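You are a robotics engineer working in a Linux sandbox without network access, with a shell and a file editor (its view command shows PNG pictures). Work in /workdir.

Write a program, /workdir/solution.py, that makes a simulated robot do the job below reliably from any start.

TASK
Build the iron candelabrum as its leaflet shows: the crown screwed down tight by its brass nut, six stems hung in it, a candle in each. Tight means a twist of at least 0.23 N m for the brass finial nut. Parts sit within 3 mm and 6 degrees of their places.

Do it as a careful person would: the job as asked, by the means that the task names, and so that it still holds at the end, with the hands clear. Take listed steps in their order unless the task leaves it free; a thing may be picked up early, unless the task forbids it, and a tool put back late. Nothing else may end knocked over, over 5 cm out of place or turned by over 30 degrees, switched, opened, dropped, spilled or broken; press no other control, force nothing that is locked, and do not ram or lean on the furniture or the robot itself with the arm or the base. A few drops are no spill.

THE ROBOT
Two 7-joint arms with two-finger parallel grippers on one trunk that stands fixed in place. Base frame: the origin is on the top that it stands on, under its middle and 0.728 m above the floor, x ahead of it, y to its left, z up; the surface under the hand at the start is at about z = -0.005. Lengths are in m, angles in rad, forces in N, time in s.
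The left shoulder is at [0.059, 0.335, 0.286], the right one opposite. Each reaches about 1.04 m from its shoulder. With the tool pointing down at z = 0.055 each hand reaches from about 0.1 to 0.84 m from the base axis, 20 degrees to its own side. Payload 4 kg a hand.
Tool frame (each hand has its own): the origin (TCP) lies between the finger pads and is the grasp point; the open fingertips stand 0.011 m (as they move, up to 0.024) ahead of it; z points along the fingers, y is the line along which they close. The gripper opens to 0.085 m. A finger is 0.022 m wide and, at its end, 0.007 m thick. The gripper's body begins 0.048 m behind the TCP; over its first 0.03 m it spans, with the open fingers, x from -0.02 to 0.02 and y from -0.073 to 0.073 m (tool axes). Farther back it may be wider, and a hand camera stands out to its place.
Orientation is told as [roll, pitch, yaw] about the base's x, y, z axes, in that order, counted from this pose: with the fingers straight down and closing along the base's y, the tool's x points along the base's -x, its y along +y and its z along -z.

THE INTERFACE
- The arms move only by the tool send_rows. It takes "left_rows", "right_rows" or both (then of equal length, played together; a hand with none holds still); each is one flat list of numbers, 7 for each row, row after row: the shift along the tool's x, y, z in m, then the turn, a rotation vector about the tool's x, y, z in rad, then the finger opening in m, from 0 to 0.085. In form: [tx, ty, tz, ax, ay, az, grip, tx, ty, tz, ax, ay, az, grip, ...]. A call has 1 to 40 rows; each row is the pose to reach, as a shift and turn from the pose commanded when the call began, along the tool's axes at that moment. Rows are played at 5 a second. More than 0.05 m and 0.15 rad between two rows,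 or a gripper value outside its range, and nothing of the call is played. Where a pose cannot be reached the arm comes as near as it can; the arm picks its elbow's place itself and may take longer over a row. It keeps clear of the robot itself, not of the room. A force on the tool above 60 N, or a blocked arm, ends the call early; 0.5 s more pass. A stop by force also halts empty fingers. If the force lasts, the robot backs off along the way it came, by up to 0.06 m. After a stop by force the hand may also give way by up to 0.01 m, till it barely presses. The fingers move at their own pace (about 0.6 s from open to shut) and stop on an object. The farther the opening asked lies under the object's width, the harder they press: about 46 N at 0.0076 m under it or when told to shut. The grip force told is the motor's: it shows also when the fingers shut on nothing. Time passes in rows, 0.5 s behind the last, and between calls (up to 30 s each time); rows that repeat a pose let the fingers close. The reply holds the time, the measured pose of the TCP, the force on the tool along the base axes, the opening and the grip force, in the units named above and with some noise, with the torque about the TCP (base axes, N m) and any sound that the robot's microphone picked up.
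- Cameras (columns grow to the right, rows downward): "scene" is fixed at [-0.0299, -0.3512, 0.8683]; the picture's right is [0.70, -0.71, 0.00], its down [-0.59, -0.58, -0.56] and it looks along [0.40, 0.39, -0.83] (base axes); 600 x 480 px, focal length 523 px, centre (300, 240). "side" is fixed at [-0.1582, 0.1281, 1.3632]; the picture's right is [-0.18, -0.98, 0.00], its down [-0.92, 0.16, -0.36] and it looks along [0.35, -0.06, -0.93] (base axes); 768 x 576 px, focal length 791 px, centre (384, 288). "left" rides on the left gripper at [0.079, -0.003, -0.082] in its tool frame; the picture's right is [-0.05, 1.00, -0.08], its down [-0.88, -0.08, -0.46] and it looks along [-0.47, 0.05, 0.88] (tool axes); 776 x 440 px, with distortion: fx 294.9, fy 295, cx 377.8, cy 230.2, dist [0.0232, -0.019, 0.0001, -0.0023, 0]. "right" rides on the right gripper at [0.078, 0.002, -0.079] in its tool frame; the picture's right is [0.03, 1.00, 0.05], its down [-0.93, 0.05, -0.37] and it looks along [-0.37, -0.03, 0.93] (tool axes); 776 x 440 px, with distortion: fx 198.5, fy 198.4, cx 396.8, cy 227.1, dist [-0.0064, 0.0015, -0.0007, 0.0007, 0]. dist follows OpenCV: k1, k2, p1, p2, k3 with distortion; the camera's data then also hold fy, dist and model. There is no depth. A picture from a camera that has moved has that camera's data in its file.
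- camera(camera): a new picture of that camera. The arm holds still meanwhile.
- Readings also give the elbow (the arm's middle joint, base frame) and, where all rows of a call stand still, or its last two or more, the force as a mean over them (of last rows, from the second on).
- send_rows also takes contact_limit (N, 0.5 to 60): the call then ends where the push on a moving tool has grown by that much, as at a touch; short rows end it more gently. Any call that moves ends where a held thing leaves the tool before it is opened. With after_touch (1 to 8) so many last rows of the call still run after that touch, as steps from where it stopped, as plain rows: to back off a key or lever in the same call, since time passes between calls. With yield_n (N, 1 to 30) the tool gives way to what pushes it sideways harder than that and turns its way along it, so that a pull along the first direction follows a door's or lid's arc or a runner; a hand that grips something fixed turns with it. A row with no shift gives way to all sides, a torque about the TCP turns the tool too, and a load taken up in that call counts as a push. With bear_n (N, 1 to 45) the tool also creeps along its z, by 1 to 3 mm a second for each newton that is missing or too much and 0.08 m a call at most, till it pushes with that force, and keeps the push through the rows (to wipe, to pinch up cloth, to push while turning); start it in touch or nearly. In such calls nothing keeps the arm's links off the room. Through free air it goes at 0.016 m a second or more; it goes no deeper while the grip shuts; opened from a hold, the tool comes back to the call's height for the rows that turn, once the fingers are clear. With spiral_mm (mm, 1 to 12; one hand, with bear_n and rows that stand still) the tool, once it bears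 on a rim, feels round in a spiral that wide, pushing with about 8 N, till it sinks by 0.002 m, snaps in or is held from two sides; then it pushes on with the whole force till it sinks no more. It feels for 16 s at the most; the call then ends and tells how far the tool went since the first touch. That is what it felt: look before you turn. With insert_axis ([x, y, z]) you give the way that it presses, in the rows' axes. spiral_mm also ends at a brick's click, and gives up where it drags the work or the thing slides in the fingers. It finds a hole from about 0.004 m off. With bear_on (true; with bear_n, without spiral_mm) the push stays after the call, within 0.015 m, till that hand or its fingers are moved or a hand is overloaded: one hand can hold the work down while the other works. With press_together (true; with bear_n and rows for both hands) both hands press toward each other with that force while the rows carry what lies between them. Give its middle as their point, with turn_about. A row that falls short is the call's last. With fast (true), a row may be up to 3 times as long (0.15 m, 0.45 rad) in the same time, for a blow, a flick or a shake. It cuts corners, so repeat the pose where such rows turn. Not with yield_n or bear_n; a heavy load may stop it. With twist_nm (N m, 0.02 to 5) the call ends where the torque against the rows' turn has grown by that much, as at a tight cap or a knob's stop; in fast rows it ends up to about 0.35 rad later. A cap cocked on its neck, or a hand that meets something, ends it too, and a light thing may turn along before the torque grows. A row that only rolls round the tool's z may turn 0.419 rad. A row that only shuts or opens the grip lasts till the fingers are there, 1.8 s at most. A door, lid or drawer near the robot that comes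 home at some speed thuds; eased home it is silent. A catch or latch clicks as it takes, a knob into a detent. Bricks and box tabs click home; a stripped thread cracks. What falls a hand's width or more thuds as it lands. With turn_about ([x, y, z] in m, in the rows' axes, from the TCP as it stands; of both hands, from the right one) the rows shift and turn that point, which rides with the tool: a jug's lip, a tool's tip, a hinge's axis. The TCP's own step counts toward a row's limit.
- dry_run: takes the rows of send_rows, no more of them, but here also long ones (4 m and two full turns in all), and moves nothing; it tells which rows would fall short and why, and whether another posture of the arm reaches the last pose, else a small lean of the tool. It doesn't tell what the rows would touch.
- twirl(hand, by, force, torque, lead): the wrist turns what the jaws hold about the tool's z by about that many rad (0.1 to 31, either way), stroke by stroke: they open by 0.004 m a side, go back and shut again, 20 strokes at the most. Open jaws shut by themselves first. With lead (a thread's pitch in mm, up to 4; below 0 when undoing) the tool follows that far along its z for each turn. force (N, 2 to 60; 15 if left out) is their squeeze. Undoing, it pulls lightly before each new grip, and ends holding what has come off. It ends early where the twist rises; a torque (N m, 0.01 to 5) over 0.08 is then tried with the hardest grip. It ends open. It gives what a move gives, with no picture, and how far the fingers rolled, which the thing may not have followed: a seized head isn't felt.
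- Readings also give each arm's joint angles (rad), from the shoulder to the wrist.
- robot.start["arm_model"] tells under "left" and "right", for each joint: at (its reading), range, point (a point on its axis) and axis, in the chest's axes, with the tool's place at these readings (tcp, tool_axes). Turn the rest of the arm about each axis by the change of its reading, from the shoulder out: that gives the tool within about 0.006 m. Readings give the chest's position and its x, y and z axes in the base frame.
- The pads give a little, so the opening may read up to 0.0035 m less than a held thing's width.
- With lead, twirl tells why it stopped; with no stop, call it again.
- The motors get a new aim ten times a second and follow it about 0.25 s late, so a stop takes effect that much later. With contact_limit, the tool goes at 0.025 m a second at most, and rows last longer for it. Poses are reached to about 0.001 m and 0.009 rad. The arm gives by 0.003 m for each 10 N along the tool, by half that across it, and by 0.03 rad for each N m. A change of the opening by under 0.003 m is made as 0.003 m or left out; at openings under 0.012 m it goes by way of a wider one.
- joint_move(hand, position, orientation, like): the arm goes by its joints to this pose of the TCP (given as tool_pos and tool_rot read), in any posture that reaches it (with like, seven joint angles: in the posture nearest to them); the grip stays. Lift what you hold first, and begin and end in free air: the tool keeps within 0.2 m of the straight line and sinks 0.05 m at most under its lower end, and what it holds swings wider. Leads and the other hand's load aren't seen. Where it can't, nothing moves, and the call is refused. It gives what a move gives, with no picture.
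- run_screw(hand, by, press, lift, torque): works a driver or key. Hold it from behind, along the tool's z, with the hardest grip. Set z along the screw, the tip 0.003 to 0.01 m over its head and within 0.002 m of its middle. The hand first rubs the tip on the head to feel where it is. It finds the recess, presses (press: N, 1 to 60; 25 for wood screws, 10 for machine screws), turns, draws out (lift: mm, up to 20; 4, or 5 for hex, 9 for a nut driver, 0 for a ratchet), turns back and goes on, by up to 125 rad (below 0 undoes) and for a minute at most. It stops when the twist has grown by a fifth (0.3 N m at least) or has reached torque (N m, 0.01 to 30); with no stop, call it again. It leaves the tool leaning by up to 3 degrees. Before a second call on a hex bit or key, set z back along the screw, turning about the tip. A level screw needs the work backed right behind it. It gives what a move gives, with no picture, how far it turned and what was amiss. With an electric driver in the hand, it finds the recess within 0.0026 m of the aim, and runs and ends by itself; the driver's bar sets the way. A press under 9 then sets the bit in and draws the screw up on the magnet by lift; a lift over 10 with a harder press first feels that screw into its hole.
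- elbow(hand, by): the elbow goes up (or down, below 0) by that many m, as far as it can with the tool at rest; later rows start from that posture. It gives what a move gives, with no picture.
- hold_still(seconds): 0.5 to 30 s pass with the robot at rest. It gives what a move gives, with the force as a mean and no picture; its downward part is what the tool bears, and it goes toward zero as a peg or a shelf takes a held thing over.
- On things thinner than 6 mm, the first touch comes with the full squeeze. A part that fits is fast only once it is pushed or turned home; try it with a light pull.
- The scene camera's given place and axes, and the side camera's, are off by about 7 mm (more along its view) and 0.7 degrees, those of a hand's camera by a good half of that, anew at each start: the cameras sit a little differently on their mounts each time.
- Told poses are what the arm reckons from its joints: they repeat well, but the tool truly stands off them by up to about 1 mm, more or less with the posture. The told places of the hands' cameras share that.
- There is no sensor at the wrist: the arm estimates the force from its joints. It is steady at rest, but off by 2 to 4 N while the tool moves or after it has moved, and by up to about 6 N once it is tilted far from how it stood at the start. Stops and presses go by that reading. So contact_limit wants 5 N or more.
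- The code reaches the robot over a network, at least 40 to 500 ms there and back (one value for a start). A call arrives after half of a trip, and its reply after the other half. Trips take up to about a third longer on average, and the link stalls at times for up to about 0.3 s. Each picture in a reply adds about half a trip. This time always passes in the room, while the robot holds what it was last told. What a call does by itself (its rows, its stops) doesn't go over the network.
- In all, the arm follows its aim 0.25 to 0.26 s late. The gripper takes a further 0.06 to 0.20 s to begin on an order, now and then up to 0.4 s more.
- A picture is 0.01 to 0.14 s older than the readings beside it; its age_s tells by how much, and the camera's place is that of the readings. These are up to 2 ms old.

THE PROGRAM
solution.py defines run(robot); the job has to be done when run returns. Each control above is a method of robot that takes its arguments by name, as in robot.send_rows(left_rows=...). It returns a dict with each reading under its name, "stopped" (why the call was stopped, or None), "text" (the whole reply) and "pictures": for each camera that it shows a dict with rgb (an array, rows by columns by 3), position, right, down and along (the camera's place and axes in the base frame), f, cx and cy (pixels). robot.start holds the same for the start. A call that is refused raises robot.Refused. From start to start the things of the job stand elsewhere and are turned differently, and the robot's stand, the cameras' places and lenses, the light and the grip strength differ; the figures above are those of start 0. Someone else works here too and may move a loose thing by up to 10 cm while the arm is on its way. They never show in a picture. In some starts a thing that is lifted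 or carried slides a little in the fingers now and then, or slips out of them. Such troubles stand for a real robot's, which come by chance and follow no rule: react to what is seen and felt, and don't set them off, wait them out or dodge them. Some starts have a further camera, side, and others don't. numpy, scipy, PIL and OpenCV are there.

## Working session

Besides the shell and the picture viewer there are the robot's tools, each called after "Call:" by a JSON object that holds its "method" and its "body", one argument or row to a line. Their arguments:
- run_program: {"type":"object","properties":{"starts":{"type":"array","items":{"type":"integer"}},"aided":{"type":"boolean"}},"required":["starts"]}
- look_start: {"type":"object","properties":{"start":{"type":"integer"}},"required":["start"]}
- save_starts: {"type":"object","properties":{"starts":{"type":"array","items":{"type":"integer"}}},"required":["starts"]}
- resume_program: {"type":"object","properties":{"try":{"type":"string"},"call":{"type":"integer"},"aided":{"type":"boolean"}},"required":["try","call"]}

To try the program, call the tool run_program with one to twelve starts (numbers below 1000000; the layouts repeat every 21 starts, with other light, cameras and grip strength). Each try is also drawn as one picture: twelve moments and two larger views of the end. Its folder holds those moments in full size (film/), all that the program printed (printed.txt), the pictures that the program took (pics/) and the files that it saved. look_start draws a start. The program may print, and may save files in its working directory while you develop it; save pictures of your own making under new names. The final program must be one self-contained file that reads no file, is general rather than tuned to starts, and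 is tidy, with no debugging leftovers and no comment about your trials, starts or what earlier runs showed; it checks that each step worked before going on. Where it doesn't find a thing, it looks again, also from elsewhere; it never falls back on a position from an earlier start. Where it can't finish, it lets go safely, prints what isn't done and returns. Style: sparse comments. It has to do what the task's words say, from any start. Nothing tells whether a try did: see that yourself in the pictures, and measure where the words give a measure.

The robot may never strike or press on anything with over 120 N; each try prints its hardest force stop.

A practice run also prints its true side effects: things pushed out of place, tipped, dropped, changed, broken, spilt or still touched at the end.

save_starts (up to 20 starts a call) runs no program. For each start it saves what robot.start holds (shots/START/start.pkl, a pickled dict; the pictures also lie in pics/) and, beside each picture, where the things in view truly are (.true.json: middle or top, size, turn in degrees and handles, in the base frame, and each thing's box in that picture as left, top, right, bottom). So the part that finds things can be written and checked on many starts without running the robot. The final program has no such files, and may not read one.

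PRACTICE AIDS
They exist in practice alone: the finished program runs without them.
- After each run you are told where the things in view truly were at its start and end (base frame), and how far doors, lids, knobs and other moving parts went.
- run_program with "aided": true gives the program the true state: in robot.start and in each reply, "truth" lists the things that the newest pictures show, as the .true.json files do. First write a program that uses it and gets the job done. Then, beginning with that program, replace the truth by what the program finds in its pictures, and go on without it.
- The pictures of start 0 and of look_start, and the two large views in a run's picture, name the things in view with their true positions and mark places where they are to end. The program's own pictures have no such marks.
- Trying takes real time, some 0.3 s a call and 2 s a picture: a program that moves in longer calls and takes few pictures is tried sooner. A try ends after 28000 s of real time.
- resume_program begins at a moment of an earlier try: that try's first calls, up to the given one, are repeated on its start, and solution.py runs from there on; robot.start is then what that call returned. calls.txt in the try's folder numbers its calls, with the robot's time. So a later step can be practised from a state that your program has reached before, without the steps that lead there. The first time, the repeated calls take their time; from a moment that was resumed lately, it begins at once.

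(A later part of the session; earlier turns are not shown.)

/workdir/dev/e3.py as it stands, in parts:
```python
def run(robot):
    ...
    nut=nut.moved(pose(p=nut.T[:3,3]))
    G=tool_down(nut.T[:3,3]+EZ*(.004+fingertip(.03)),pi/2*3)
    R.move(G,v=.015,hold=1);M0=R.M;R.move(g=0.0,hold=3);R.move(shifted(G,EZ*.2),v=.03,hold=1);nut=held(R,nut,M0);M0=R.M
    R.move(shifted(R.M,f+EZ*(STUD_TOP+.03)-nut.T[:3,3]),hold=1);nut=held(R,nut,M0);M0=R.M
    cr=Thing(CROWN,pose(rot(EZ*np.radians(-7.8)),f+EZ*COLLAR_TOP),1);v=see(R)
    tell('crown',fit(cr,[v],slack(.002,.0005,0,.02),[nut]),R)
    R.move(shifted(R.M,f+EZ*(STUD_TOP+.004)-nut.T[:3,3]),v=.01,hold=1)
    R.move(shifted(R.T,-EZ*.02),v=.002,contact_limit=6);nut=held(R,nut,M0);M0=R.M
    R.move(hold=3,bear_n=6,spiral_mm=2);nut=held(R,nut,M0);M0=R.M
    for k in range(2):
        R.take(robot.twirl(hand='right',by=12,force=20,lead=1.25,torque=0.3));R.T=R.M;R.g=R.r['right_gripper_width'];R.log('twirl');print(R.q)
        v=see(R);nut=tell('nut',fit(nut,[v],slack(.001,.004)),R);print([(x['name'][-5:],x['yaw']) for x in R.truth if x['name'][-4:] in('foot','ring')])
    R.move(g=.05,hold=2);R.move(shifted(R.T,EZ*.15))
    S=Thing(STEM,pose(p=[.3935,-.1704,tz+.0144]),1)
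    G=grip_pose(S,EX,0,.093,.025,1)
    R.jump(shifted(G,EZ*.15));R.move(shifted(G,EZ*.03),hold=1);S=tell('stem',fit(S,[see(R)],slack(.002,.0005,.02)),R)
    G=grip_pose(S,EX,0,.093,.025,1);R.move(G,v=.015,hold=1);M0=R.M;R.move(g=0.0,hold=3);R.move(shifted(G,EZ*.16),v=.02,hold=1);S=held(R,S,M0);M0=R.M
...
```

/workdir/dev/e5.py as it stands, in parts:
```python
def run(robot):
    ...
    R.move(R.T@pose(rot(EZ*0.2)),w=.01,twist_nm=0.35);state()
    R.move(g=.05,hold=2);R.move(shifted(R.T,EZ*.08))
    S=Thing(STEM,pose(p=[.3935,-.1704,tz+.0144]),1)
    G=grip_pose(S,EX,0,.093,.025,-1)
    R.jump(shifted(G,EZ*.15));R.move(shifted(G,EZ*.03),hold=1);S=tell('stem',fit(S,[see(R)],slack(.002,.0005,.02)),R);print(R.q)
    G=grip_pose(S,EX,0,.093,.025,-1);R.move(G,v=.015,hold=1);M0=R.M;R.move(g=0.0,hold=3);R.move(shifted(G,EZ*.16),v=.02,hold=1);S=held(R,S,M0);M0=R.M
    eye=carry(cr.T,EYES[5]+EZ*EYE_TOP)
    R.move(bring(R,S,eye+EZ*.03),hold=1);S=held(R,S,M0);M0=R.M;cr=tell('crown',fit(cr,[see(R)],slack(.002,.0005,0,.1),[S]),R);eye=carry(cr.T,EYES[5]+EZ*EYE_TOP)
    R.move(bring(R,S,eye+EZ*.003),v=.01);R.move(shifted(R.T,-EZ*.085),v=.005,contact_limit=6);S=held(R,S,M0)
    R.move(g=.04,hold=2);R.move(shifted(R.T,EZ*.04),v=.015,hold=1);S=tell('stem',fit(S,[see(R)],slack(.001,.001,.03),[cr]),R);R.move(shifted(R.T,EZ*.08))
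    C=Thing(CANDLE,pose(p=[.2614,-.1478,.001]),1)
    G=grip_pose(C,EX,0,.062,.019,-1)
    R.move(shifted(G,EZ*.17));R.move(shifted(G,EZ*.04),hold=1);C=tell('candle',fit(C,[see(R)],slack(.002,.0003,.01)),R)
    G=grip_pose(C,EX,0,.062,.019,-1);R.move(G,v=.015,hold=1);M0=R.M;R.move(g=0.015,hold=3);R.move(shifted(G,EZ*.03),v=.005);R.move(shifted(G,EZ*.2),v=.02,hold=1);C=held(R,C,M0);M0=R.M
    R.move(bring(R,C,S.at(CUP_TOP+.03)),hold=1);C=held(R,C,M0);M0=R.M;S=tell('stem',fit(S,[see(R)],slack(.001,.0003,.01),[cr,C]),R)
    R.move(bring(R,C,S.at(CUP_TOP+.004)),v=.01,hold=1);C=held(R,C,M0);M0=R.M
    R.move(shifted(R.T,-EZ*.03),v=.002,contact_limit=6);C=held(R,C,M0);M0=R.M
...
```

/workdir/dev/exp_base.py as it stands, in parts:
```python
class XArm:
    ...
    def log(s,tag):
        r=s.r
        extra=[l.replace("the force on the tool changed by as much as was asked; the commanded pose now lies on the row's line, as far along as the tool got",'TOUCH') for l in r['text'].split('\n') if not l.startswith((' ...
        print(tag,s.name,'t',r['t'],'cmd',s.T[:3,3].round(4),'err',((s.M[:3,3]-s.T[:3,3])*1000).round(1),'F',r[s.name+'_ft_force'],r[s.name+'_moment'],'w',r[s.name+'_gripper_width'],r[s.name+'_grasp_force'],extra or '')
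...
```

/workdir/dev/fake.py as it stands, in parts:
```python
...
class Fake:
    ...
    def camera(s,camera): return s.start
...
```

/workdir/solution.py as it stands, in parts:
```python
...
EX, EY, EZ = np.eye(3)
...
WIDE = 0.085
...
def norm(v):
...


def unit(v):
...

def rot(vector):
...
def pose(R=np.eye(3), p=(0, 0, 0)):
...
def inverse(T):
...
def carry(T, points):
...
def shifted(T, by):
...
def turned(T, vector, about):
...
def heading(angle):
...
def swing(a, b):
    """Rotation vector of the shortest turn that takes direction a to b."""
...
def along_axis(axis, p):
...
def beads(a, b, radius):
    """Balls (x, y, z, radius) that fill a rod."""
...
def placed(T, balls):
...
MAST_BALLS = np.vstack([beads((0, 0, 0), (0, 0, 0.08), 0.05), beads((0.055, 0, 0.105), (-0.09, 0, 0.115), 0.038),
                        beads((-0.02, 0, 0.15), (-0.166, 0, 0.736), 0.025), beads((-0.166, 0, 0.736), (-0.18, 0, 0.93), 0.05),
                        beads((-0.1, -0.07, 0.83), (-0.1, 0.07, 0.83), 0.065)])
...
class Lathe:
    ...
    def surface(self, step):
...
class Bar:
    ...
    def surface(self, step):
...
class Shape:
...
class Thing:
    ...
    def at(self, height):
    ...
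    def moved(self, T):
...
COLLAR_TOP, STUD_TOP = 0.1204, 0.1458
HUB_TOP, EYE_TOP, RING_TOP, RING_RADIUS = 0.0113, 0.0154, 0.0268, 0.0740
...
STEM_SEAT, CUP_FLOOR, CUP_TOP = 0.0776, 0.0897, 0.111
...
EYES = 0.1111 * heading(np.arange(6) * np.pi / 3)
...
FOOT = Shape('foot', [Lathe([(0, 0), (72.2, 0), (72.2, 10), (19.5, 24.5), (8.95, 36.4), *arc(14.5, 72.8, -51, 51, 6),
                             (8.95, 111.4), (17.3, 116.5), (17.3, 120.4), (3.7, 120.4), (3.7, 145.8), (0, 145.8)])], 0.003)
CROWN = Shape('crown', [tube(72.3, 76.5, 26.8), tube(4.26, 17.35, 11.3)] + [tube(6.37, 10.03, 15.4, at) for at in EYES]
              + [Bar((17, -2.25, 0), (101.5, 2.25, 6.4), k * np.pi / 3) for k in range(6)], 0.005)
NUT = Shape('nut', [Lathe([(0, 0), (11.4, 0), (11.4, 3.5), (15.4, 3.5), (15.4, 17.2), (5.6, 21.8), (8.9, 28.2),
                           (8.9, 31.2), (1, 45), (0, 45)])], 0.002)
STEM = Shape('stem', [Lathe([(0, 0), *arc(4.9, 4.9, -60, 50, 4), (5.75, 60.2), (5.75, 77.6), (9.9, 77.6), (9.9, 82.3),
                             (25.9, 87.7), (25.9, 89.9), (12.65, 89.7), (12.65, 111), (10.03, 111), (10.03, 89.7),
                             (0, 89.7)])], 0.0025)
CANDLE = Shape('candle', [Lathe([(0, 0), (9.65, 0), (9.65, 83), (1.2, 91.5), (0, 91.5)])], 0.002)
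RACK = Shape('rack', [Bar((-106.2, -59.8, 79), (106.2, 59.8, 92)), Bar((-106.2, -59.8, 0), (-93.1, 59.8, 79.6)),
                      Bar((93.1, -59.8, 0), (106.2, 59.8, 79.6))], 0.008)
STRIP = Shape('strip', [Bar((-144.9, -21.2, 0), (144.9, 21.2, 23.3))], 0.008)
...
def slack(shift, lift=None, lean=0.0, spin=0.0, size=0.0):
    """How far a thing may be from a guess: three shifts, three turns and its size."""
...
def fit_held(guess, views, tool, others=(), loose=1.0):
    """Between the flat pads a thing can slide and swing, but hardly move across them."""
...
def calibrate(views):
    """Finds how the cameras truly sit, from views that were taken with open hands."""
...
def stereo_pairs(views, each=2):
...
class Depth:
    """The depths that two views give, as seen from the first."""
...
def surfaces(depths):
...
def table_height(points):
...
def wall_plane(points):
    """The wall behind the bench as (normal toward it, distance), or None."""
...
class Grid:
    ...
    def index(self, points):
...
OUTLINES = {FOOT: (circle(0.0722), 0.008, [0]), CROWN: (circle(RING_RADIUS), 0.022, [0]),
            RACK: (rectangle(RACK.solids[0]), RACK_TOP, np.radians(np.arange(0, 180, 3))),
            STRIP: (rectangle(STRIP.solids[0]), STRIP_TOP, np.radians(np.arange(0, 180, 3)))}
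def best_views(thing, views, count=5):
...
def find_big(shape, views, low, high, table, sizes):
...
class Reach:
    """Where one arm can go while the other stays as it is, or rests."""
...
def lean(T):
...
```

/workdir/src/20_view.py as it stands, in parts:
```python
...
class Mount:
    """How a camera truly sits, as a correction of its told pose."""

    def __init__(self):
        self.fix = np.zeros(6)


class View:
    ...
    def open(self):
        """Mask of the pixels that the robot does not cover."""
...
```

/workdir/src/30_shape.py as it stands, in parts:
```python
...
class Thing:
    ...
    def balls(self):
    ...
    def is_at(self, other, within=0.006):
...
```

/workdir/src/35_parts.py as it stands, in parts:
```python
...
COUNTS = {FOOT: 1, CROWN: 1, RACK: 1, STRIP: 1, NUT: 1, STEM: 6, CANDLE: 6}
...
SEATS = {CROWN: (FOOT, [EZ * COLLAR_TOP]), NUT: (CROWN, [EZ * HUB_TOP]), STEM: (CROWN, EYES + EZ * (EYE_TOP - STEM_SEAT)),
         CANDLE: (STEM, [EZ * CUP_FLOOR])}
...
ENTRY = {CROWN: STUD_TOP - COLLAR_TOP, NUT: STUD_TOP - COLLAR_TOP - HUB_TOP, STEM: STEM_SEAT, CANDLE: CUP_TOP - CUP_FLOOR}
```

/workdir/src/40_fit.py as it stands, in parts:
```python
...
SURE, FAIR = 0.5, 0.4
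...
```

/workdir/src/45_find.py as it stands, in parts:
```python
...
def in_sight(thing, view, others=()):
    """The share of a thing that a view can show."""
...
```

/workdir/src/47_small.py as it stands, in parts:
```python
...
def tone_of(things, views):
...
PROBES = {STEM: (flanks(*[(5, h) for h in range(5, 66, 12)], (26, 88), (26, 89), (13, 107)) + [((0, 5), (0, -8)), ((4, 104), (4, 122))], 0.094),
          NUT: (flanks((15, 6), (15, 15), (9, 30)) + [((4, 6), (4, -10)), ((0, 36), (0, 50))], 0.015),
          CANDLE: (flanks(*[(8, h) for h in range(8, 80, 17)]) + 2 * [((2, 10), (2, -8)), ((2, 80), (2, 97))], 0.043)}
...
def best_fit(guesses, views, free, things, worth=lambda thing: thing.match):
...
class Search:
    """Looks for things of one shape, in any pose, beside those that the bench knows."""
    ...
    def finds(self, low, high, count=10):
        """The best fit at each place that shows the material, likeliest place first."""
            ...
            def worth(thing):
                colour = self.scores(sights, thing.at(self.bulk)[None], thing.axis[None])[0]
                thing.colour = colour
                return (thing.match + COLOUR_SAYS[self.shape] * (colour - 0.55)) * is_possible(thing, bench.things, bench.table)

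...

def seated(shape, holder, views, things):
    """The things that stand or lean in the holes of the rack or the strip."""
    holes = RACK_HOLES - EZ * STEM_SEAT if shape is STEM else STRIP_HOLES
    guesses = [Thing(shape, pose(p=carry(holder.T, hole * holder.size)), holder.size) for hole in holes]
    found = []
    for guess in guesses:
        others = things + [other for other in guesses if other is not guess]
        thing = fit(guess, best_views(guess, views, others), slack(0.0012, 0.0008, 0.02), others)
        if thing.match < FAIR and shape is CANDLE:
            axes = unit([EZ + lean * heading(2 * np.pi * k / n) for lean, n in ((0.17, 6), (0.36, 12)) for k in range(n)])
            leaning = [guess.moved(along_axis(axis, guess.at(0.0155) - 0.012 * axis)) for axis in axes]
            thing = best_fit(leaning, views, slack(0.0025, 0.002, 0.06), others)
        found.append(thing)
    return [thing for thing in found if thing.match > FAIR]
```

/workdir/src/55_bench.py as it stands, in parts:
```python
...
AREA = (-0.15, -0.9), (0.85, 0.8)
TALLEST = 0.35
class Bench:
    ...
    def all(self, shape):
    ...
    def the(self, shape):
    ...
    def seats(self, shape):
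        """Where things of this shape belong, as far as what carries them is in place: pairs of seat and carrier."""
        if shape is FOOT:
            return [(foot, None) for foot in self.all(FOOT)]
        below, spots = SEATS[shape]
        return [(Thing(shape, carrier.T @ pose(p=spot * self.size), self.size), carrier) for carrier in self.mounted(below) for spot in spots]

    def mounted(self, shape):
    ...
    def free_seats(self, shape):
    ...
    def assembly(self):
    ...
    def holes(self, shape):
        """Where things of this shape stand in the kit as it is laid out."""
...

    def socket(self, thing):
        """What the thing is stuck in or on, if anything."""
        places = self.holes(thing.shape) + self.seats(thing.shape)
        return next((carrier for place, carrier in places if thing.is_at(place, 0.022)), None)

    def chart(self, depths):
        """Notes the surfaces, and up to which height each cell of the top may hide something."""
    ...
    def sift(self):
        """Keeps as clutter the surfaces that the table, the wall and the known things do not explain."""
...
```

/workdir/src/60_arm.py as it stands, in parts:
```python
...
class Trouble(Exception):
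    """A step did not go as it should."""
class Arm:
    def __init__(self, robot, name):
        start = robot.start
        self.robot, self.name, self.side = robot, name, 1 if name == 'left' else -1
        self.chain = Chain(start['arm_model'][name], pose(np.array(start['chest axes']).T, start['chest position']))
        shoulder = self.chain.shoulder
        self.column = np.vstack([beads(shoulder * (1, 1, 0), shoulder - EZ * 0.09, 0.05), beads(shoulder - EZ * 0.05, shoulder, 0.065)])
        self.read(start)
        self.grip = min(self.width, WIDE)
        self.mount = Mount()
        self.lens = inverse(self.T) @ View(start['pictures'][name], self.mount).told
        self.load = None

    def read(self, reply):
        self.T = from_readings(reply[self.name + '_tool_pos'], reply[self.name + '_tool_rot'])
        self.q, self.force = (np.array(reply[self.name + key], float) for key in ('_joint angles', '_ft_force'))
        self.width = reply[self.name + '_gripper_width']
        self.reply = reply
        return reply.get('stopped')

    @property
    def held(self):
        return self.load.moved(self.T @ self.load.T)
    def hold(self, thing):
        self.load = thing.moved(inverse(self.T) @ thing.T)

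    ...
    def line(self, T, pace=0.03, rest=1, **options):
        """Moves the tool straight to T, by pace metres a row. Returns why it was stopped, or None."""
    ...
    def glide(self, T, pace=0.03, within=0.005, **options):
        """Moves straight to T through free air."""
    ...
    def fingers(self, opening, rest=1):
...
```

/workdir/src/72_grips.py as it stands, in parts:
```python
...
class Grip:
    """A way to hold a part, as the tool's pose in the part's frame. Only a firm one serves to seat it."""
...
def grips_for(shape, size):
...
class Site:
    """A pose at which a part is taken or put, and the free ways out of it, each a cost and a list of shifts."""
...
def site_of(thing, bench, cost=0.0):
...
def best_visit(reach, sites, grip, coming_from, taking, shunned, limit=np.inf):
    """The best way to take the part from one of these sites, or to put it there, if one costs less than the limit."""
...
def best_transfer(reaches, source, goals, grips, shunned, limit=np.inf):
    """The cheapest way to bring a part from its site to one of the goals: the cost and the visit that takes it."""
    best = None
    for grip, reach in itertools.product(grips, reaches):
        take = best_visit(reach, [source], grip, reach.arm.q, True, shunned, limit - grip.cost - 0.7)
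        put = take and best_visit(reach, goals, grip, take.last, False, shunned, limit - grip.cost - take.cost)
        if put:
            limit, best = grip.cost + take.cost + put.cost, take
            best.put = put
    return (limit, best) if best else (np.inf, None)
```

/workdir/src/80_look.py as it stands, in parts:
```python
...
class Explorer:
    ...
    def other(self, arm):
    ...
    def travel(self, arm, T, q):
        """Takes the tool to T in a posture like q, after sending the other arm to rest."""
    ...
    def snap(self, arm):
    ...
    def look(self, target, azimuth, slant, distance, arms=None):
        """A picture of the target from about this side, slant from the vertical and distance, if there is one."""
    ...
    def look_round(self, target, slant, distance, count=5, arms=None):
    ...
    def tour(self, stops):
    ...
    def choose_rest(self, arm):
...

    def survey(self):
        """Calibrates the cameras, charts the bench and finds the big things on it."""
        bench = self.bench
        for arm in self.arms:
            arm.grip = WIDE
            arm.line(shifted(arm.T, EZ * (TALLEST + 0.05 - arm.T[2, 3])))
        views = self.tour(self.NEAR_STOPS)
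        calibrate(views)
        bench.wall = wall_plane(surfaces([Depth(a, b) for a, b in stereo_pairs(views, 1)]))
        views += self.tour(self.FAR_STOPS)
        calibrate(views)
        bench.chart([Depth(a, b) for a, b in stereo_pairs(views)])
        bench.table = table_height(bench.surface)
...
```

```bash
cd /workdir && cat > dev/ed.py <<'E'
def sub(p,a,b):
    p='/workdir/src/'+p;s=open(p).read();assert s.count(a)>=1,(p,a);open(p,'w').write(s.replace(a,b,1))
def cut(p,a,b,new=''):
    "replace from marker a up to (not including) marker b; b None = to the end"
    p='/workdir/src/'+p;s=open(p).read();i=s.index(a);j=len(s) if b is None else s.index(b,i);open(p,'w').write(s[:i]+new+s[j:])
E
python - <<'E'
exec(open('/workdir/dev/ed.py').read())
cut('47_small.py','def seated(',None,'''def in_places(places, views, things):
    """The best fit at each of these holes or seats."""
    for place in places:
        others = things + [other for other in places if other is not place]
        if place.shape is CROWN:
            guesses = [place.moved(place.T @ pose(rot(EZ * yaw))) for yaw in np.arange(6) * np.pi / 18]
            yield best_fit(guesses, views, slack(0.0012, 0.001, 0, 0.06), others)
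        elif place.shape is NUT:
            yield best_fit([place.moved(shifted(place.T, EZ * up)) for up in (0, 0.005, 0.01)], views, slack(0.0012, 0.002), others)
        else:
            yield fit(place, best_views(place, views, others), slack(0.0012, 0.0008, 0.02), others)


def leaning(holes, views, things):
    axes = unit([EZ + slope * heading(2 * np.pi * k / n) for slope, n in ((0.17, 6), (0.36, 12)) for k in range(n)])
    for hole in holes:
        yield best_fit([hole.moved(along_axis(axis, hole.at(0.0155) - 0.012 * axis)) for axis in axes], views, slack(0.0025, 0.002, 0.06), things)


''')
sub('47_small.py',"                thing.colour = colour\n","")
sub('20_view.py','''    """How a camera truly sits, as a correction of its told pose."""

    def __init__(self):
        self.fix = np.zeros(6)''','''    """How a camera truly sits, as a correction of its told pose, and the tone in which it shows iron."""

    def __init__(self):
        self.fix, self.iron = np.zeros(6), np.array([3.7, 0.17, 0.27])''')
sub('72_grips.py',"            best.put = put\n","")
sub('60_arm.py','''        self.reply = reply
        return reply.get('stopped')''','''        self.reply = reply
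        if self.load and (self.width < 0.4 * self.load_width or 'left the tool' in (reply.get('stopped') or '')):
            name, self.load = self.load.shape.name, None
            raise Trouble(f'the {name} slipped out of the {self.name} hand')
        return reply.get('stopped')''')
sub('60_arm.py','''        self.read(start)
''','''        self.load, self.load_width = None, 0
        self.way_out = []
        self.read(start)
''')
sub('60_arm.py','''.told
        self.load = None
''','''.told
''')
sub('60_arm.py',"        self.load = thing.moved(inverse(self.T) @ thing.T)","        self.load, self.load_width = thing.moved(inverse(self.T) @ thing.T), self.width")
cut('80_look.py','    def survey(self)',None,'\n')
sub('55_bench.py','''    def socket(self''','''    def empty_places(self, shape):
        return [place for place, _ in self.holes(shape) + self.seats(shape) if not any(thing.is_at(place, 0.022) for thing in self.things)]

    def extent(self, margin):
        points = np.vstack([thing.points()[:, :2] for thing in self.things])
        return np.maximum(points.min(axis=0) - margin, AREA[0]), np.minimum(points.max(axis=0) + margin, AREA[1])

    def correct(self, thing, found):
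        """Moves a thing to where it was found; the candelabrum moves as a whole."""
        change = found.T @ inverse(thing.T)
        whole = thing.shape in (FOOT, CROWN) and thing in self.assembly()
        for part in self.assembly() if whole else [thing]:
            part.T = change @ part.T

    def socket(self''')
sub('55_bench.py',"below, spots = SEATS[shape]","below, spots = SEATS.get(shape, (FOOT, ()))")
E
cat > src/82_stock.py <<'E'
# ---------------------------------------------------------------- keeping track of the things

class Surveyor(Explorer):
    def missing(self):
        held = [arm.load.shape for arm in self.arms if arm.load]
        return [shape for shape, count in COUNTS.items() if len(self.bench.all(shape)) + held.count(shape) < count]

    def confirm(self, thing, views, lift=0.0007, least=0.3):
        """Whether the views show a known thing; if so its pose is corrected."""
        others = self.bench.things + [arm.held for arm in self.arms if arm.load]
        flat = thing.shape in OUTLINES or (thing.shape is NUT and thing.axis[2] > 0.98)
        found = fit(thing, views, slack(0.003, lift, 0 if flat else 0.02, 0.03 if thing.shape in OUTLINES else 0.07), others)
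        if found.match > least:
            self.bench.correct(thing, found if thing.shape is not FOOT else found.moved(pose(thing.T[:3, :3], found.at(0))))
        return found.match > least

    def candidates(self, shape, views):
        bench = self.bench
        yield from in_places(bench.empty_places(shape), views, bench.things)
        if shape is CANDLE:
            yield from leaning([hole for hole in bench.empty_places(shape) if bench.socket(hole).shape is STRIP], views, bench.things)
        if shape in OUTLINES:
            yield find_big(shape, views, *AREA, bench.table, [bench.size] if bench.things else np.arange(0.88, 1.13, 0.03))
        elif bench.things:
            yield from Search(shape, views, bench, self.rng).finds(*bench.extent(0.3))

    def find(self, shapes, views):
        """Adds the missing things that the views show. Returns places that deserve a closer look."""
        hints = []
        for shape in shapes:
            doubtful = []
            for thing in self.candidates(shape, views) if shape in self.missing() else ():
                if thing and thing.match > FAIR:
                    self.bench.things.append(thing)
                    self.bench.size = thing.size
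                elif thing:
                    doubtful.append(thing)
                if shape not in self.missing():
                    break
            else:
                hints += [thing.at(0.03) for thing in sorted(doubtful, key=lambda thing: -thing.match)[:1] if thing.match > 0.3]
        return hints

    def take_stock(self, views):
        """Forgets the things that the views show to be gone."""
        bench = self.bench
        for thing in [thing for shape in COUNTS for thing in bench.all(shape)]:
            near = [view for view in views if norm(thing.at(0.05) - view.eye) < 0.42 and in_sight(thing, view, bench.things) > 0.5]
            if len(near) > 1 and not self.confirm(thing, best_views(thing, near, bench.things), 0.0015):
                bench.things.remove(thing)

    def other_looks(self):
        for shape in (FOOT, RACK, STRIP):
            for thing in self.bench.all(shape):
                yield self.look_round(thing.at(0.02), 0.9, 0.3)
        yield self.tour(self.NEAR_STOPS + self.FAR_STOPS)

    def find_missing(self, views):
        looks, tried = self.other_looks(), []
        while True:
            hints = [hint for hint in self.find(COUNTS, views) if all(norm(hint - old) > 0.05 for old in tried)]
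            if not self.missing():
                return
            if hints and len(tried) < 3:
                tried.append(hints[0])
                more = self.look_round(hints[0], 0.5, 0.26, 4)
            elif (more := next(looks, None)) is None:
                return
            self.take_stock(more)
            views = views + more

    def review(self, place):
        """Looks round a place where something was not as expected."""
        for arm in self.arms:
            if not arm.load and arm.grip < WIDE:
                arm.fingers(WIDE)
        views = self.look_round(np.r_[place[:2], self.bench.table + 0.04], 0.55, 0.33)
        self.take_stock(views)
        self.find_missing(views)

    def look_round_rack(self):
        views = []
        for rack, k in itertools.product(self.bench.all(RACK), range(6)):
            side = rack.T[:3, :3] @ heading(k * np.pi / 3)
            views += self.look(rack.at(0.03) + 0.08 * side, np.arctan2(side[1], side[0]), 0.3, 0.32)
        return views

    def measure(self, views):
        """Takes the table's height and the kit's size from the big things."""
        bench = self.bench
        fits = [fit(thing, best_views(thing, views, bench.things, 7), slack(0.002, 0.002, 0, 0.01, 0.01), bench.things) for thing in bench.things]
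        bench.table, bench.size = np.mean([(thing.T[2, 3], thing.size) for thing in fits], axis=0)
        bench.things = [Thing(thing.shape, shifted(thing.T, EZ * (bench.table - thing.T[2, 3])), bench.size) for thing in fits]
        for arm in self.arms:
            arm.mount.iron = tone_of(bench.all(FOOT), [view for view in views if view.mount is arm.mount])

    def survey(self):
        """Calibrates the cameras, charts the bench and finds the kit on it."""
        bench = self.bench
        for arm in self.arms:
            arm.grip = WIDE
            arm.line(shifted(arm.T, EZ * (TALLEST + 0.05 - arm.T[2, 3])))
        views = self.tour(self.NEAR_STOPS)
        calibrate(views)
        bench.wall = wall_plane(surfaces([Depth(a, b) for a, b in stereo_pairs(views, 1)]))
        views += self.tour(self.FAR_STOPS)
        calibrate(views)
        bench.chart([Depth(a, b) for a, b in stereo_pairs(views)])
        bench.table = table_height(bench.surface)
        self.rest = {arm: self.choose_rest(arm) for arm in self.arms}
        for hint in self.find(OUTLINES, views):
            views += self.look_round(hint, 0.4, 0.36, 3)
        self.find(OUTLINES, views)
        if not bench.the(FOOT):
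            raise Trouble('the foot was not found')
        close = self.look_round_rack()
        views += close
        calibrate(views)
        self.measure(views)
        bench.chart([Depth(a, b) for a, b in stereo_pairs(views) if b in close])
        self.find_missing(views)
        bench.sift()


E
cat > src/85_skills.py <<'E'
# ---------------------------------------------------------------- handling the parts

class Fitter(Surveyor):
    def __init__(self, robot):
        super().__init__(robot)
        self.visit, self.failed = None, []
        self.tight = False

    def shunned(self, arm, tools):
        """The extra cost of tool poses like those at which something went wrong."""
        cost = np.zeros(len(tools))
        for visit in self.failed:
            alike = (norm(tools[:, :3, 3] - visit.tool[:3, 3]) < 0.03) & (np.sum(tools[:, :3, :3] * visit.tool[:3, :3], (1, 2)) > 2.7)
            cost += 4 * alike * (visit.arm is arm)
        return cost

    def grasp(self, visit):
        arm, thing, self.visit = visit.arm, visit.site.thing, visit
        grip = inverse(thing.T) @ visit.tool
        arm.fingers(visit.opening)
        self.travel(arm, shifted(visit.tool, visit.empty), visit.first)
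        arm.way_out, views = [arm.T], []
        for share in (0.45, 0):
            views.append(self.snap(arm))
            if not self.confirm(thing, views):
                raise Trouble(f'the {thing.shape.name} is not where it was')
            arm.glide(shifted(thing.T @ grip, visit.empty * share), 0.005, contact_limit=8)
        arm.fingers(visit.grip.width - 0.0045 if thing.shape is CANDLE else 0, 2)
        if not max(visit.grip.width - 0.0035, 0.0007) < arm.width < visit.grip.width + 0.0035:
            arm.fingers(visit.opening)
            raise Trouble(f'the fingers missed the {thing.shape.name}')
        off = (inverse(arm.T) @ thing.T @ grip)[:3, 3]
        return thing.moved(arm.T @ shifted(inverse(grip), off * (1, 0, 1)))

    def take(self, visit):
        arm = visit.arm
        arm.hold(self.grasp(visit))
        self.bench.things.remove(visit.site.thing)
        arm.way_out = [shifted(arm.T, shift) for shift in visit.loaded]
        while arm.way_out:
            arm.glide(arm.way_out[0], 0.008)
            arm.way_out.pop(0)
        self.check_load(arm)

    def check_load(self, arm):
        """Sees how the part sits in the hand now."""
        view, guess = self.snap(arm), arm.held
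        fits = [fit_held(guess, [view], arm.T, self.bench.things, loose) for loose in (0.3, 1, 3)]
        best = max(zip(fits, (0, 0.04, 0.08)), key=lambda pair: pair[0].match - pair[1])[0]
        if best.match > 0.25:
            arm.hold(best)
        return view

    def put(self, arm, goals):
        """Puts the held part down at the best of the goals, and leaves."""
        shape = arm.load.shape
        self.visit = visit = best_visit(self.reach(arm), goals, Grip(inverse(arm.load.T), arm.width), arm.q, False, self.shunned)
        if not visit:
            raise Trouble(f'no way to put the {shape.name} there')
        self.travel(arm, shifted(visit.tool, visit.loaded[-1]), visit.first)
        arm.way_out = [arm.T]
        if visit.site.carrier:
            thing = self.insert(arm, visit.site)
        else:
            thing = self.lay(arm, visit.site.thing)
        self.let_go(arm, thing, visit.empty)
        if shape is NUT and visit.site.carrier:
            self.tighten(arm, thing)
        self.leave(arm, thing, visit.opening, visit.empty)

    def let_go(self, arm, thing, back):
        self.bench.things.append(thing)
        arm.load, arm.way_out = None, [shifted(arm.T, back)]

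    def leave(self, arm, thing, opening, back):
        arm.fingers(opening, 2)
        arm.glide(shifted(arm.T, back), 0.012)
        arm.way_out = []
        if not self.confirm(thing, [self.snap(arm)]):
            raise Trouble(f'the {thing.shape.name} did not stay where it was put')

    @staticmethod
    def aim(arm, bottom, axis):
        """The tool pose that gives the held part this bottom and axis."""
        held = arm.held
        return shifted(turned(arm.T, swing(held.axis, axis), held.at(0)), bottom - held.at(0))

    def lay(self, arm, goal):
        self.check_load(arm)
        T = self.aim(arm, goal.at(0), goal.axis)
        arm.glide(shifted(T, EZ * 0.025), 0.015)
        if not arm.line(shifted(T, -EZ * 0.008), 0.003, contact_limit=5):
            raise Trouble(f'nothing bears the {goal.shape.name}')
        return arm.held.moved(shifted(goal.T, (arm.held.at(0) - goal.at(0)) * (1, 1, 0)))

    def insert(self, arm, site):
        """Lowers the held part into its seat by eye and by touch."""
        shape, carrier = site.thing.shape, site.carrier
        spot, entry = carry(inverse(carrier.T), site.thing.at(0)), ENTRY[shape] * carrier.size

        def above(height):
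            return self.aim(arm, carry(carrier.T, spot + EZ * entry) + EZ * (height - entry), EZ)

        def height():
            return arm.held.at(0)[2] - carry(carrier.T, spot)[2]

        for gap in (0.01, 0.003):
            if not self.confirm(carrier, [self.check_load(arm)]):
                raise Trouble(f'the {carrier.shape.name} is not where it was')
            arm.glide(above(entry + gap), 0.006, 0.0004 + gap / 10)
        arm.line(above(-0.005), 0.004 if shape is STEM else 0.002, contact_limit=6)
        if height() > entry - 0.003:
            arm.line(arm.T, rest=2, bear_n=6, spiral_mm=4)
            if height() > entry - 0.002:
                raise Trouble(f'the {shape.name} did not find its seat')
        for force in (6, 12, 22) if shape is not NUT else ():
            if height() > 0.0015 or force == 6 and shape is CANDLE:
                arm.line(arm.T, rest=int(8 + height() / 0.003), bear_n=force, insert_axis=(-arm.T[2, :3]).tolist())
        if height() > 0.004 and shape is not NUT:
            raise Trouble(f'the {shape.name} is stuck above its seat')
        return arm.held.moved(pose((above(0) @ arm.load.T)[:3, :3], carry(carrier.T, spot)))

    def tighten(self, arm, nut):
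        start = arm.T[2, 3]
        for _ in range(7):
            if arm.read(self.robot.twirl(hand=arm.name, by=14, force=20, lead=1.25, torque=0.36)):
                break
        arm.way_out = [shifted(arm.T, EZ * 0.075)]
        self.tight = 'twist' in (arm.reply['stopped'] or '')
        if not self.tight:
            raise Trouble('the nut did not come tight')


E
cat > src/90_job.py <<'E'
# ---------------------------------------------------------------- the job

class Builder(Fitter):
    def crowding(self, reach, centre, yaw):
        """How little room the finished candelabrum, and a hand over each of its eyes, would have there."""
        size, T = self.bench.size, pose(rot(EZ * yaw), centre)
        eyes = EYES * size + EZ * (COLLAR_TOP + EYE_TOP) * size
        parts = [Thing(CROWN, pose(p=EZ * COLLAR_TOP * size), size)] + [Thing(STEM, pose(p=eye - EZ * STEM_SEAT * size), size) for eye in eyes]
        hands = np.array([beads(eye + EZ * 0.1, eye + EZ * 0.3, 0.05) for eye in eyes])
        gap = reach.room(placed(T, np.vstack([part.balls() for part in parts])))
        return 1500 * max(0.008 - gap, 0) + 60 * np.maximum(0.01 - reach.room(placed(T, hands)), 0).sum()

    def room_round(self, foot):
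        fixed = np.vstack([MAST_BALLS] + [arm.column for arm in self.arms])
        return Reach(self.arms[0], self.bench, fixed, [foot, self.bench.the(CROWN)])

    def make_room(self):
        """Shifts the foot a little if the candelabrum would not fit where it stands. Returns whether it did."""
        foot = self.bench.the(FOOT)
        reach = self.room_round(foot)

        def cost(shift):
            return min(self.crowding(reach, foot.at(0) + shift, yaw) for yaw in CROWN_YAWS) + 40 * norm(shift)

        staying = cost(np.zeros(3))
        shifts = [length * way for length in (0.025, 0.042) for way in heading(np.arange(12) * np.pi / 6)] if staying > 3 else []
        shifts = [shift for shift in shifts if reach.room(foot.moved(shifted(foot.T, shift + EZ * 0.004)).balls()) > 0.008]
        shift = min(shifts, key=cost, default=np.zeros(3))
        visit = cost(shift) < staying - 2 and self.plan(foot, [Site(foot.moved(shifted(foot.T, shift)), [(0, [EZ * 0.006])])])[1]
        if visit:
            arm, goal = visit.arm, foot.moved(shifted(foot.T, shift))
            self.grasp(visit)
            start = arm.T
            try:
                for by in (EZ * 0.012, EZ * 0.012 + shift, shift):
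                    arm.line(shifted(start, by), 0.005)
            finally:
                foot.T = shifted(foot.T, (arm.T[:3, 3] - start[:3, 3]) * (1, 1, 0))
                self.leave(arm, foot, visit.opening, visit.empty)
        return bool(visit)

    def goals(self, shape):
        bench = self.bench
        if shape is CROWN:
            seat, foot = bench.seats(CROWN)[0]
            reach = self.room_round(foot)
            return [site_of(seat.moved(pose(rot(EZ * yaw), seat.at(0))), bench, self.crowding(reach, foot.at(0), yaw)) for yaw in CROWN_YAWS]
        sites = [site_of(seat, bench) for seat, _ in bench.free_seats(shape)]
        if shape is STEM:
            # Eyes that a tilted hand can reach are kept for the last.
            foot = bench.the(FOOT)
            reach = Reach(self.arms[0], bench, np.vstack([MAST_BALLS] + [arm.column for arm in self.arms]), bench.assembly())
            for site in sites:
                cup = site.thing.at(CUP_TOP)
                out = unit((cup - foot.at(0)) * (1, 1, 0)) + 0.3 * EZ
                spans = [norm(cup + 0.3 * out - arm.chain.shoulder) for arm in self.arms]
                site.cost = 1.5 * (reach.room(beads(cup + 0.1 * out, cup + 0.3 * out, 0.045)) > 0) * (1 + 0.5 * (min(spans) > 0.28))
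        return sites

    def twirler(self):
        """The arm that has the better room to roll over the stud."""
        return min(self.arms, key=lambda arm: abs(norm((self.bench.the(FOOT).at(0) - arm.chain.shoulder)[:2]) - 0.44))

    def free_spots(self, thing):
        bench, foot = self.bench, self.bench.the(FOOT).at(0)
        spots = Grid((*(foot[:2] - 0.5), bench.table), (*(foot[:2] + 0.5), bench.table), 0.025).points.reshape(-1, 3)
        taken = np.vstack([other.points() for other in bench.things if other is not thing] + [bench.clutter, foot + 1.1 * EYES]
                          + [base * (1, 1, 0) + 0.6 * EYES for base in (EZ, *(arm.chain.shoulder for arm in self.arms))])
        room = spatial.cKDTree(taken[:, :2]).query(spots[:, :2])[0]
        top = spatial.cKDTree(bench.surface[abs(bench.surface[:, 2] - bench.table) < 0.007])
        solid = np.mean(top.query(spots[:, None] + np.vstack([0.3 * EYES, 0.8 * EYES]))[0] < 0.015, axis=1)
        solid[norm(spots - self.crown_place) < 0.1] = 1
        worth = np.minimum(room, 0.13) + 0.15 * solid - 0.12 * norm(spots - foot) - 0.12 * norm(spots - 0.33 * EX)
        chosen = []
        for _ in range(4):
            chosen.append(spots[worth.argmax()])
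            worth[norm(spots - chosen[-1]) < 0.07] = -1
        return chosen

    def parking(self, thing):
        """Free places on the table, with poses from which the thing is easy to take."""
        shape, sites = thing.shape, []
        rise = {STEM: 0.2495}.get(shape, 0)
        axes = [*(np.sqrt(1 - rise ** 2) * heading(np.arange(8) * np.pi / 4) + rise * EZ)] + [EZ] * (shape is NUT)
        reaches = [self.reach(arm, [thing]) for arm in self.arms]
        for (rank, spot), axis in itertools.product(enumerate(self.free_spots(thing)), axes):
            goal = thing.moved(along_axis(axis, spot - axis * PROBES[shape][1] * 0.7))
            site = Site(goal.moved(shifted(goal.T, EZ * (self.bench.table - goal.points()[:, 2].min()))), [(0, [EZ * 0.06])])
            standing = axis[2] == 1
            grips = [grip for grip in grips_for(shape, thing.size) if abs(lean(grip.tool) - (0 if standing else np.pi / 4)) < 0.1]
            visits = [best_visit(reach, [site], grip, self.rest[reach.arm], True, self.shunned)
                      for reach in reaches for grip in grips if not standing or reach.arm is self.twirler()]
            site.cost = min((visit.cost for visit in visits if visit), default=np.inf) + 0.3 * rank + 6 * (shape is NUT and not standing)
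            sites.append(site)
        return sorted(sites, key=lambda site: site.cost)[:16]

    def plan(self, thing, goals, firm=True, limit=np.inf):
        arms = [self.twirler()] if thing.shape is NUT and firm else self.arms
        grips = [grip for grip in grips_for(thing.shape, thing.size) if grip.firm or not firm]
        return best_transfer([self.reach(arm, [thing]) for arm in arms], site_of(thing, self.bench), goals, grips, self.shunned, limit)

    def move(self, visit, goals):
        self.take(visit)
        self.put(visit.arm, goals)

    def park(self, thing):
        goals = self.parking(thing)
        visit = self.plan(thing, goals, firm=False)[1]
        if visit:
            self.move(visit, goals)
        return bool(visit)

    def mount(self, shape):
        """Brings one more part of this shape to its seat, or nearer to it. Returns whether there was a way."""
        bench, goals = self.bench, self.goals(shape)
        loose = [thing for thing in bench.all(shape) if thing not in bench.mounted(shape)]
        options = []
        for thing in sorted(loose, key=lambda thing: (thing.axis[2] < 0.98, bool(bench.socket(thing)), norm(thing.at(0) - bench.the(FOOT).at(0)))):
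            options.append((*self.plan(thing, goals), goals))
            if options[-1][0] < 6:
                break
        else:
            for thing in loose if min(option[0] for option in options) > 8 else ():
                parking = self.parking(thing)
                cost, visit = self.plan(thing, parking, firm=False)
                options.append((cost + 2, visit, parking))
        _, visit, goals = min(options, key=lambda option: option[0])
        if visit:
            self.move(visit, goals)
        return bool(visit)

    def prepare(self):
        """Clears the space that the crown will cover. Returns whether there was anything to do."""
        bench, foot = self.bench, self.bench.the(FOOT)
        if not self.foot_settled:
            self.foot_settled = True
            if self.make_room():
                return True
        under = [thing for thing in bench.things if thing.shape in PROBES and not bench.socket(thing) and thing.at(0)[2] < bench.table + 0.02
                 and norm((thing.at(PROBES[thing.shape][1]) - foot.at(0))[:2]) < 0.18 and (thing.axis[2] < 0.98 or thing.shape is NUT)]
        return any(self.park(thing) for thing in under)

    def retighten(self):
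        nut, arm = self.bench.the(NUT), self.twirler()
        visit = best_visit(self.reach(arm, [nut]), [site_of(nut, self.bench)], grips_for(NUT, nut.size)[0], arm.q, True, self.shunned)
        if visit:
            self.grasp(visit)
            self.tighten(arm, nut)
            self.leave(arm, nut, visit.opening, visit.empty)
        return bool(visit)

    def step(self):
        """Does the next thing that the leaflet asks for. Returns False when nothing more can be done."""
        bench = self.bench
        for arm in self.arms:
            if arm.load:
                self.put(arm, self.goals(arm.load.shape))
                return True
        if not bench.mounted(CROWN) and self.prepare():
            return True
        for shape in SEATS:
            if bench.free_seats(shape) and len(bench.all(shape)) > len(bench.mounted(shape)) and self.mount(shape):
                return True
            if shape is NUT and not self.tight:
                return bool(bench.mounted(NUT)) and self.retighten()
        return False

    def recover(self):
        visit, self.visit = self.visit, None
        for arm in self.arms:
            while arm.way_out:
                arm.line(arm.way_out.pop(0), 0.01)
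        if visit:
            self.failed.append(visit)
            self.review(visit.arm.T[:3, 3])

    def undone(self):
        short = [f'{COUNTS[shape] - len(self.bench.mounted(shape))} x {shape.name} not in place' for shape in SEATS
                 if len(self.bench.mounted(shape)) < COUNTS[shape]]
        return short + ['the nut is not tight'] * (not self.tight)

    def build(self):
        self.survey()
        self.foot_settled, self.crown_place = False, self.bench.the(CROWN).at(0)
        self.work()

    def work(self):
        troubles, checked = 0, False
        while troubles < 6:
            try:
                self.recover()
                if self.step():
                    self.visit, checked = None, False
                elif checked:
                    return
                else:
                    self.review(self.bench.the(FOOT).at(0))
                    checked = True
            except Trouble as trouble:
                print(trouble)
                troubles += 1


CROWN_YAWS = np.arange(6) * np.pi / 18


def run(robot):
    builder = Builder(robot)
    builder.build()
    print('Not done: ' + '; '.join(builder.undone()) if builder.undone() else 'The candelabrum is built.')
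E
cat > dev/log.py <<'E'


# ======================================================== development logging
import time as _t, pickle as _p, sys as _s, traceback as _tb
cv2.setNumThreads(1)
_N = [0, 0]
_SH = {k.name: k for k in COUNTS}
Shape.__reduce__ = lambda s: (str, (s.name,))
def _mm(v): return '[' + ' '.join('%.1f' % (1000 * x) for x in v) + ']'
class _Robot:
    def __init__(s, r): s.r, s.start, s.Refused, s.t = r, r.start, r.Refused, r.start['t']
    def __getattr__(s, n):
        def call(**k):
            _N[0] += 1
            x = getattr(s.r, n)(**k)
            if n == 'camera': _N[1] += 1; s.truth = x.get('truth'); return x
            s.t = x.get('t', s.t)
            h = k.get('hand') or ('left' if 'left_rows' in k else 'right')
            extra = [l[:150].replace('the force on the tool changed by as much as was asked', 'TOUCH').split('; the commanded')[0] for l in x['text'].split('\n') if l and not l.startswith(('t:', 'left_', 'right_', 'chest', 'left joints', 'right joints'))]
            print('    #%d' % _N[0], n[:5], h[0], 't%.0f' % s.t, _mm(x[h + '_tool_pos']), 'F', np.round(x[h + '_ft_force'], 0), 'w%.1f' % (1000 * x[h + '_gripper_width']),
                  *['%s=%s' % (a, b) for a, b in k.items() if a in ('contact_limit', 'bear_n', 'spiral_mm')], *['!' + e for e in extra])
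            return x
        return call
def _wrap(cls, name, before=None, after=None):
    f = getattr(cls, name)
    def g(s, *a, **k):
        b = before(s, *a, **k) if before else None
        r = f(s, *a, **k)
        if after: after(s, r, b, *a, **k)
        return r
    setattr(cls, name, g)
_fit0, _last = fit, []
def fit(*a, **k):
    r = _fit0(*a, **k); _last.append(r); del _last[:-12]; return r
def _th(t): return '%s %s t%.1f' % (t.shape.name, _mm(t.at(0)), np.degrees(np.arccos(np.clip(t.axis[2], -1, 1))))
def _true(s, t):
    L = [x for x in (getattr(s.robot, '__dict__', {}).get('truth') or []) if t.shape.name in x['name'].split()[-2:] and not (t.shape is CANDLE and 'stem' in x['name'])]
    if not L: return ''
    c = t.at(t.shape.points[:, 2].max() / 2); x = min(L, key=lambda x: norm(x['centre'] - c)); return ' TRUE %s t%s' % (_mm(x['centre'] - c), x['tilt'])
_wrap(Surveyor, 'confirm', lambda s, t, *a, **k: t.at(0), lambda s, r, b, t, v, *a, **k: print('   see', _th(t), 'moved', _mm(_last[-1].at(0) - b), 'm%.2f' % _last[-1].match, 'n%d' % len(v), '' if r else 'NOT SEEN', _true(s, t)))
_wrap(Fitter, 'check_load', lambda s, a: a.load, lambda s, r, b, a: print('   held', _th(a.held), 'slid', _mm(a.load.at(0) - b.at(0)), 'm', *['%.2f' % f.match for f in _last[-3:]], _true(s, a.held)))
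def _v(v): return '%s cost %.1f lean %d w%.0f/%.0f way %s' % (v.arm.name, v.cost, np.degrees(lean(v.tool)), 1e3 * v.grip.width, 1e3 * v.opening, _mm(v.loaded[0]))
_wrap(Fitter, 'grasp', lambda s, v, *a, **k: print(' GRASP', _th(v.site.thing), _v(v)))
_wrap(Fitter, 'insert', lambda s, a, *_: print(' INSERT', _th(s.visit.site.thing), _v(s.visit)), lambda s, r, b, a, *_: print('   inserted, off', _mm(a.held.at(0) - r.at(0))))
_wrap(Fitter, 'lay', lambda s, a, *_: print(' LAY', _th(s.visit.site.thing), _v(s.visit)))
_wrap(Surveyor, 'find', lambda s, *a: list(s.bench.things), lambda s, r, b, *a: print(' FOUND', *['\n     %s m%.2f' % (_th(t), t.match) for t in s.bench.things if t not in b], 'missing', [k.name for k in s.missing()], 'hints', [_mm(h) for h in r]))
_views = []
def _keep(s, v, b, arm):
    c = copy.copy(v); c.rgb = c._open = None; c.mount = arm.name; _views.append((_N[0], c.__dict__))
_wrap(Explorer, 'snap', None, _keep)
def _state(s):
    b = s.bench
    if not hasattr(s, '_saved'):
        s._saved = 1; _p.dump(dict(surface=b.surface.astype(np.float32), clutter=b.clutter, unseen=b.unseen), open('map.pkl', 'wb'))
    own = {k: v for k, v in s.__dict__.items() if isinstance(v, (bool, int, float, np.ndarray)) and k != '_saved'}
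    _states[_N[0]] = dict(things=[(t.shape.name, t.T, t.size) for t in b.things], bench=dict(table=b.table, wall=b.wall, size=b.size), own=own,
        arms=[(a.mount.__dict__, s.rest[a], a.lens, a.grip, a.load and (a.load.shape.name, a.load.T, a.load.size), a.load_width, a.q, a.T) for a in s.arms])
    _p.dump((_states, _views), open('states.pkl', 'wb'))
    print('STEP at call', _N[0], 't%.0f cpu%.0f' % (s.robot.t, _t.process_time()), [len(b.mounted(k)) for k in SEATS])
_states = {}
_wrap(Builder, 'step', _state)
def _restore(s, folder, call):
    d = _p.load(open(folder + '/states.pkl', 'rb'))[0][call]
    s.bench.__dict__.update(_p.load(open(folder + '/map.pkl', 'rb')), **d['bench']); s.__dict__.update(d['own'])
    s.bench.things = [Thing(_SH[n], T, z) for n, T, z in d['things']]
    for a, (m, rest, a.lens, a.grip, load, a.load_width, *_) in zip(s.arms, d['arms']):
        a.mount.__dict__.update(m); s.rest[a] = rest; a.load = load and Thing(_SH[load[0]], *load[1:])
    _N[0] = call
    return d
_run = run
def run(robot):
    r = _Robot(robot)
    if RESUME:
        r.start = dict(r.start, pictures={h: robot.camera(camera=h)['pictures'][h] for h in ('left', 'right')})
        def build(s): _restore(s, *RESUME); _N[0] += 2; s.work()
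        Builder.build = build
    try: _run(r)
    except Exception: print('CRASH', _tb.format_exc())
    _p.dump((_states, _views), open('states.pkl', 'wb'))
    print('END t%.0f cpu%.0f calls %d pics %d' % (r.t, _t.process_time(), *_N), ' ' * 4000)
E
cat > dev/mk.sh <<'E'
#!/bin/bash
# mk.sh [folder call] : development build
cd /workdir; cat src/*.py dev/log.py > solution.py
if [ -n "$1" ]; then echo "RESUME = ('/workdir/runs/$1', $2)" >> solution.py; else echo "RESUME = None" >> solution.py; fi
python -c "import solution"
E
chmod +x dev/mk.sh; dev/mk.sh
```

```text
(no output)
```

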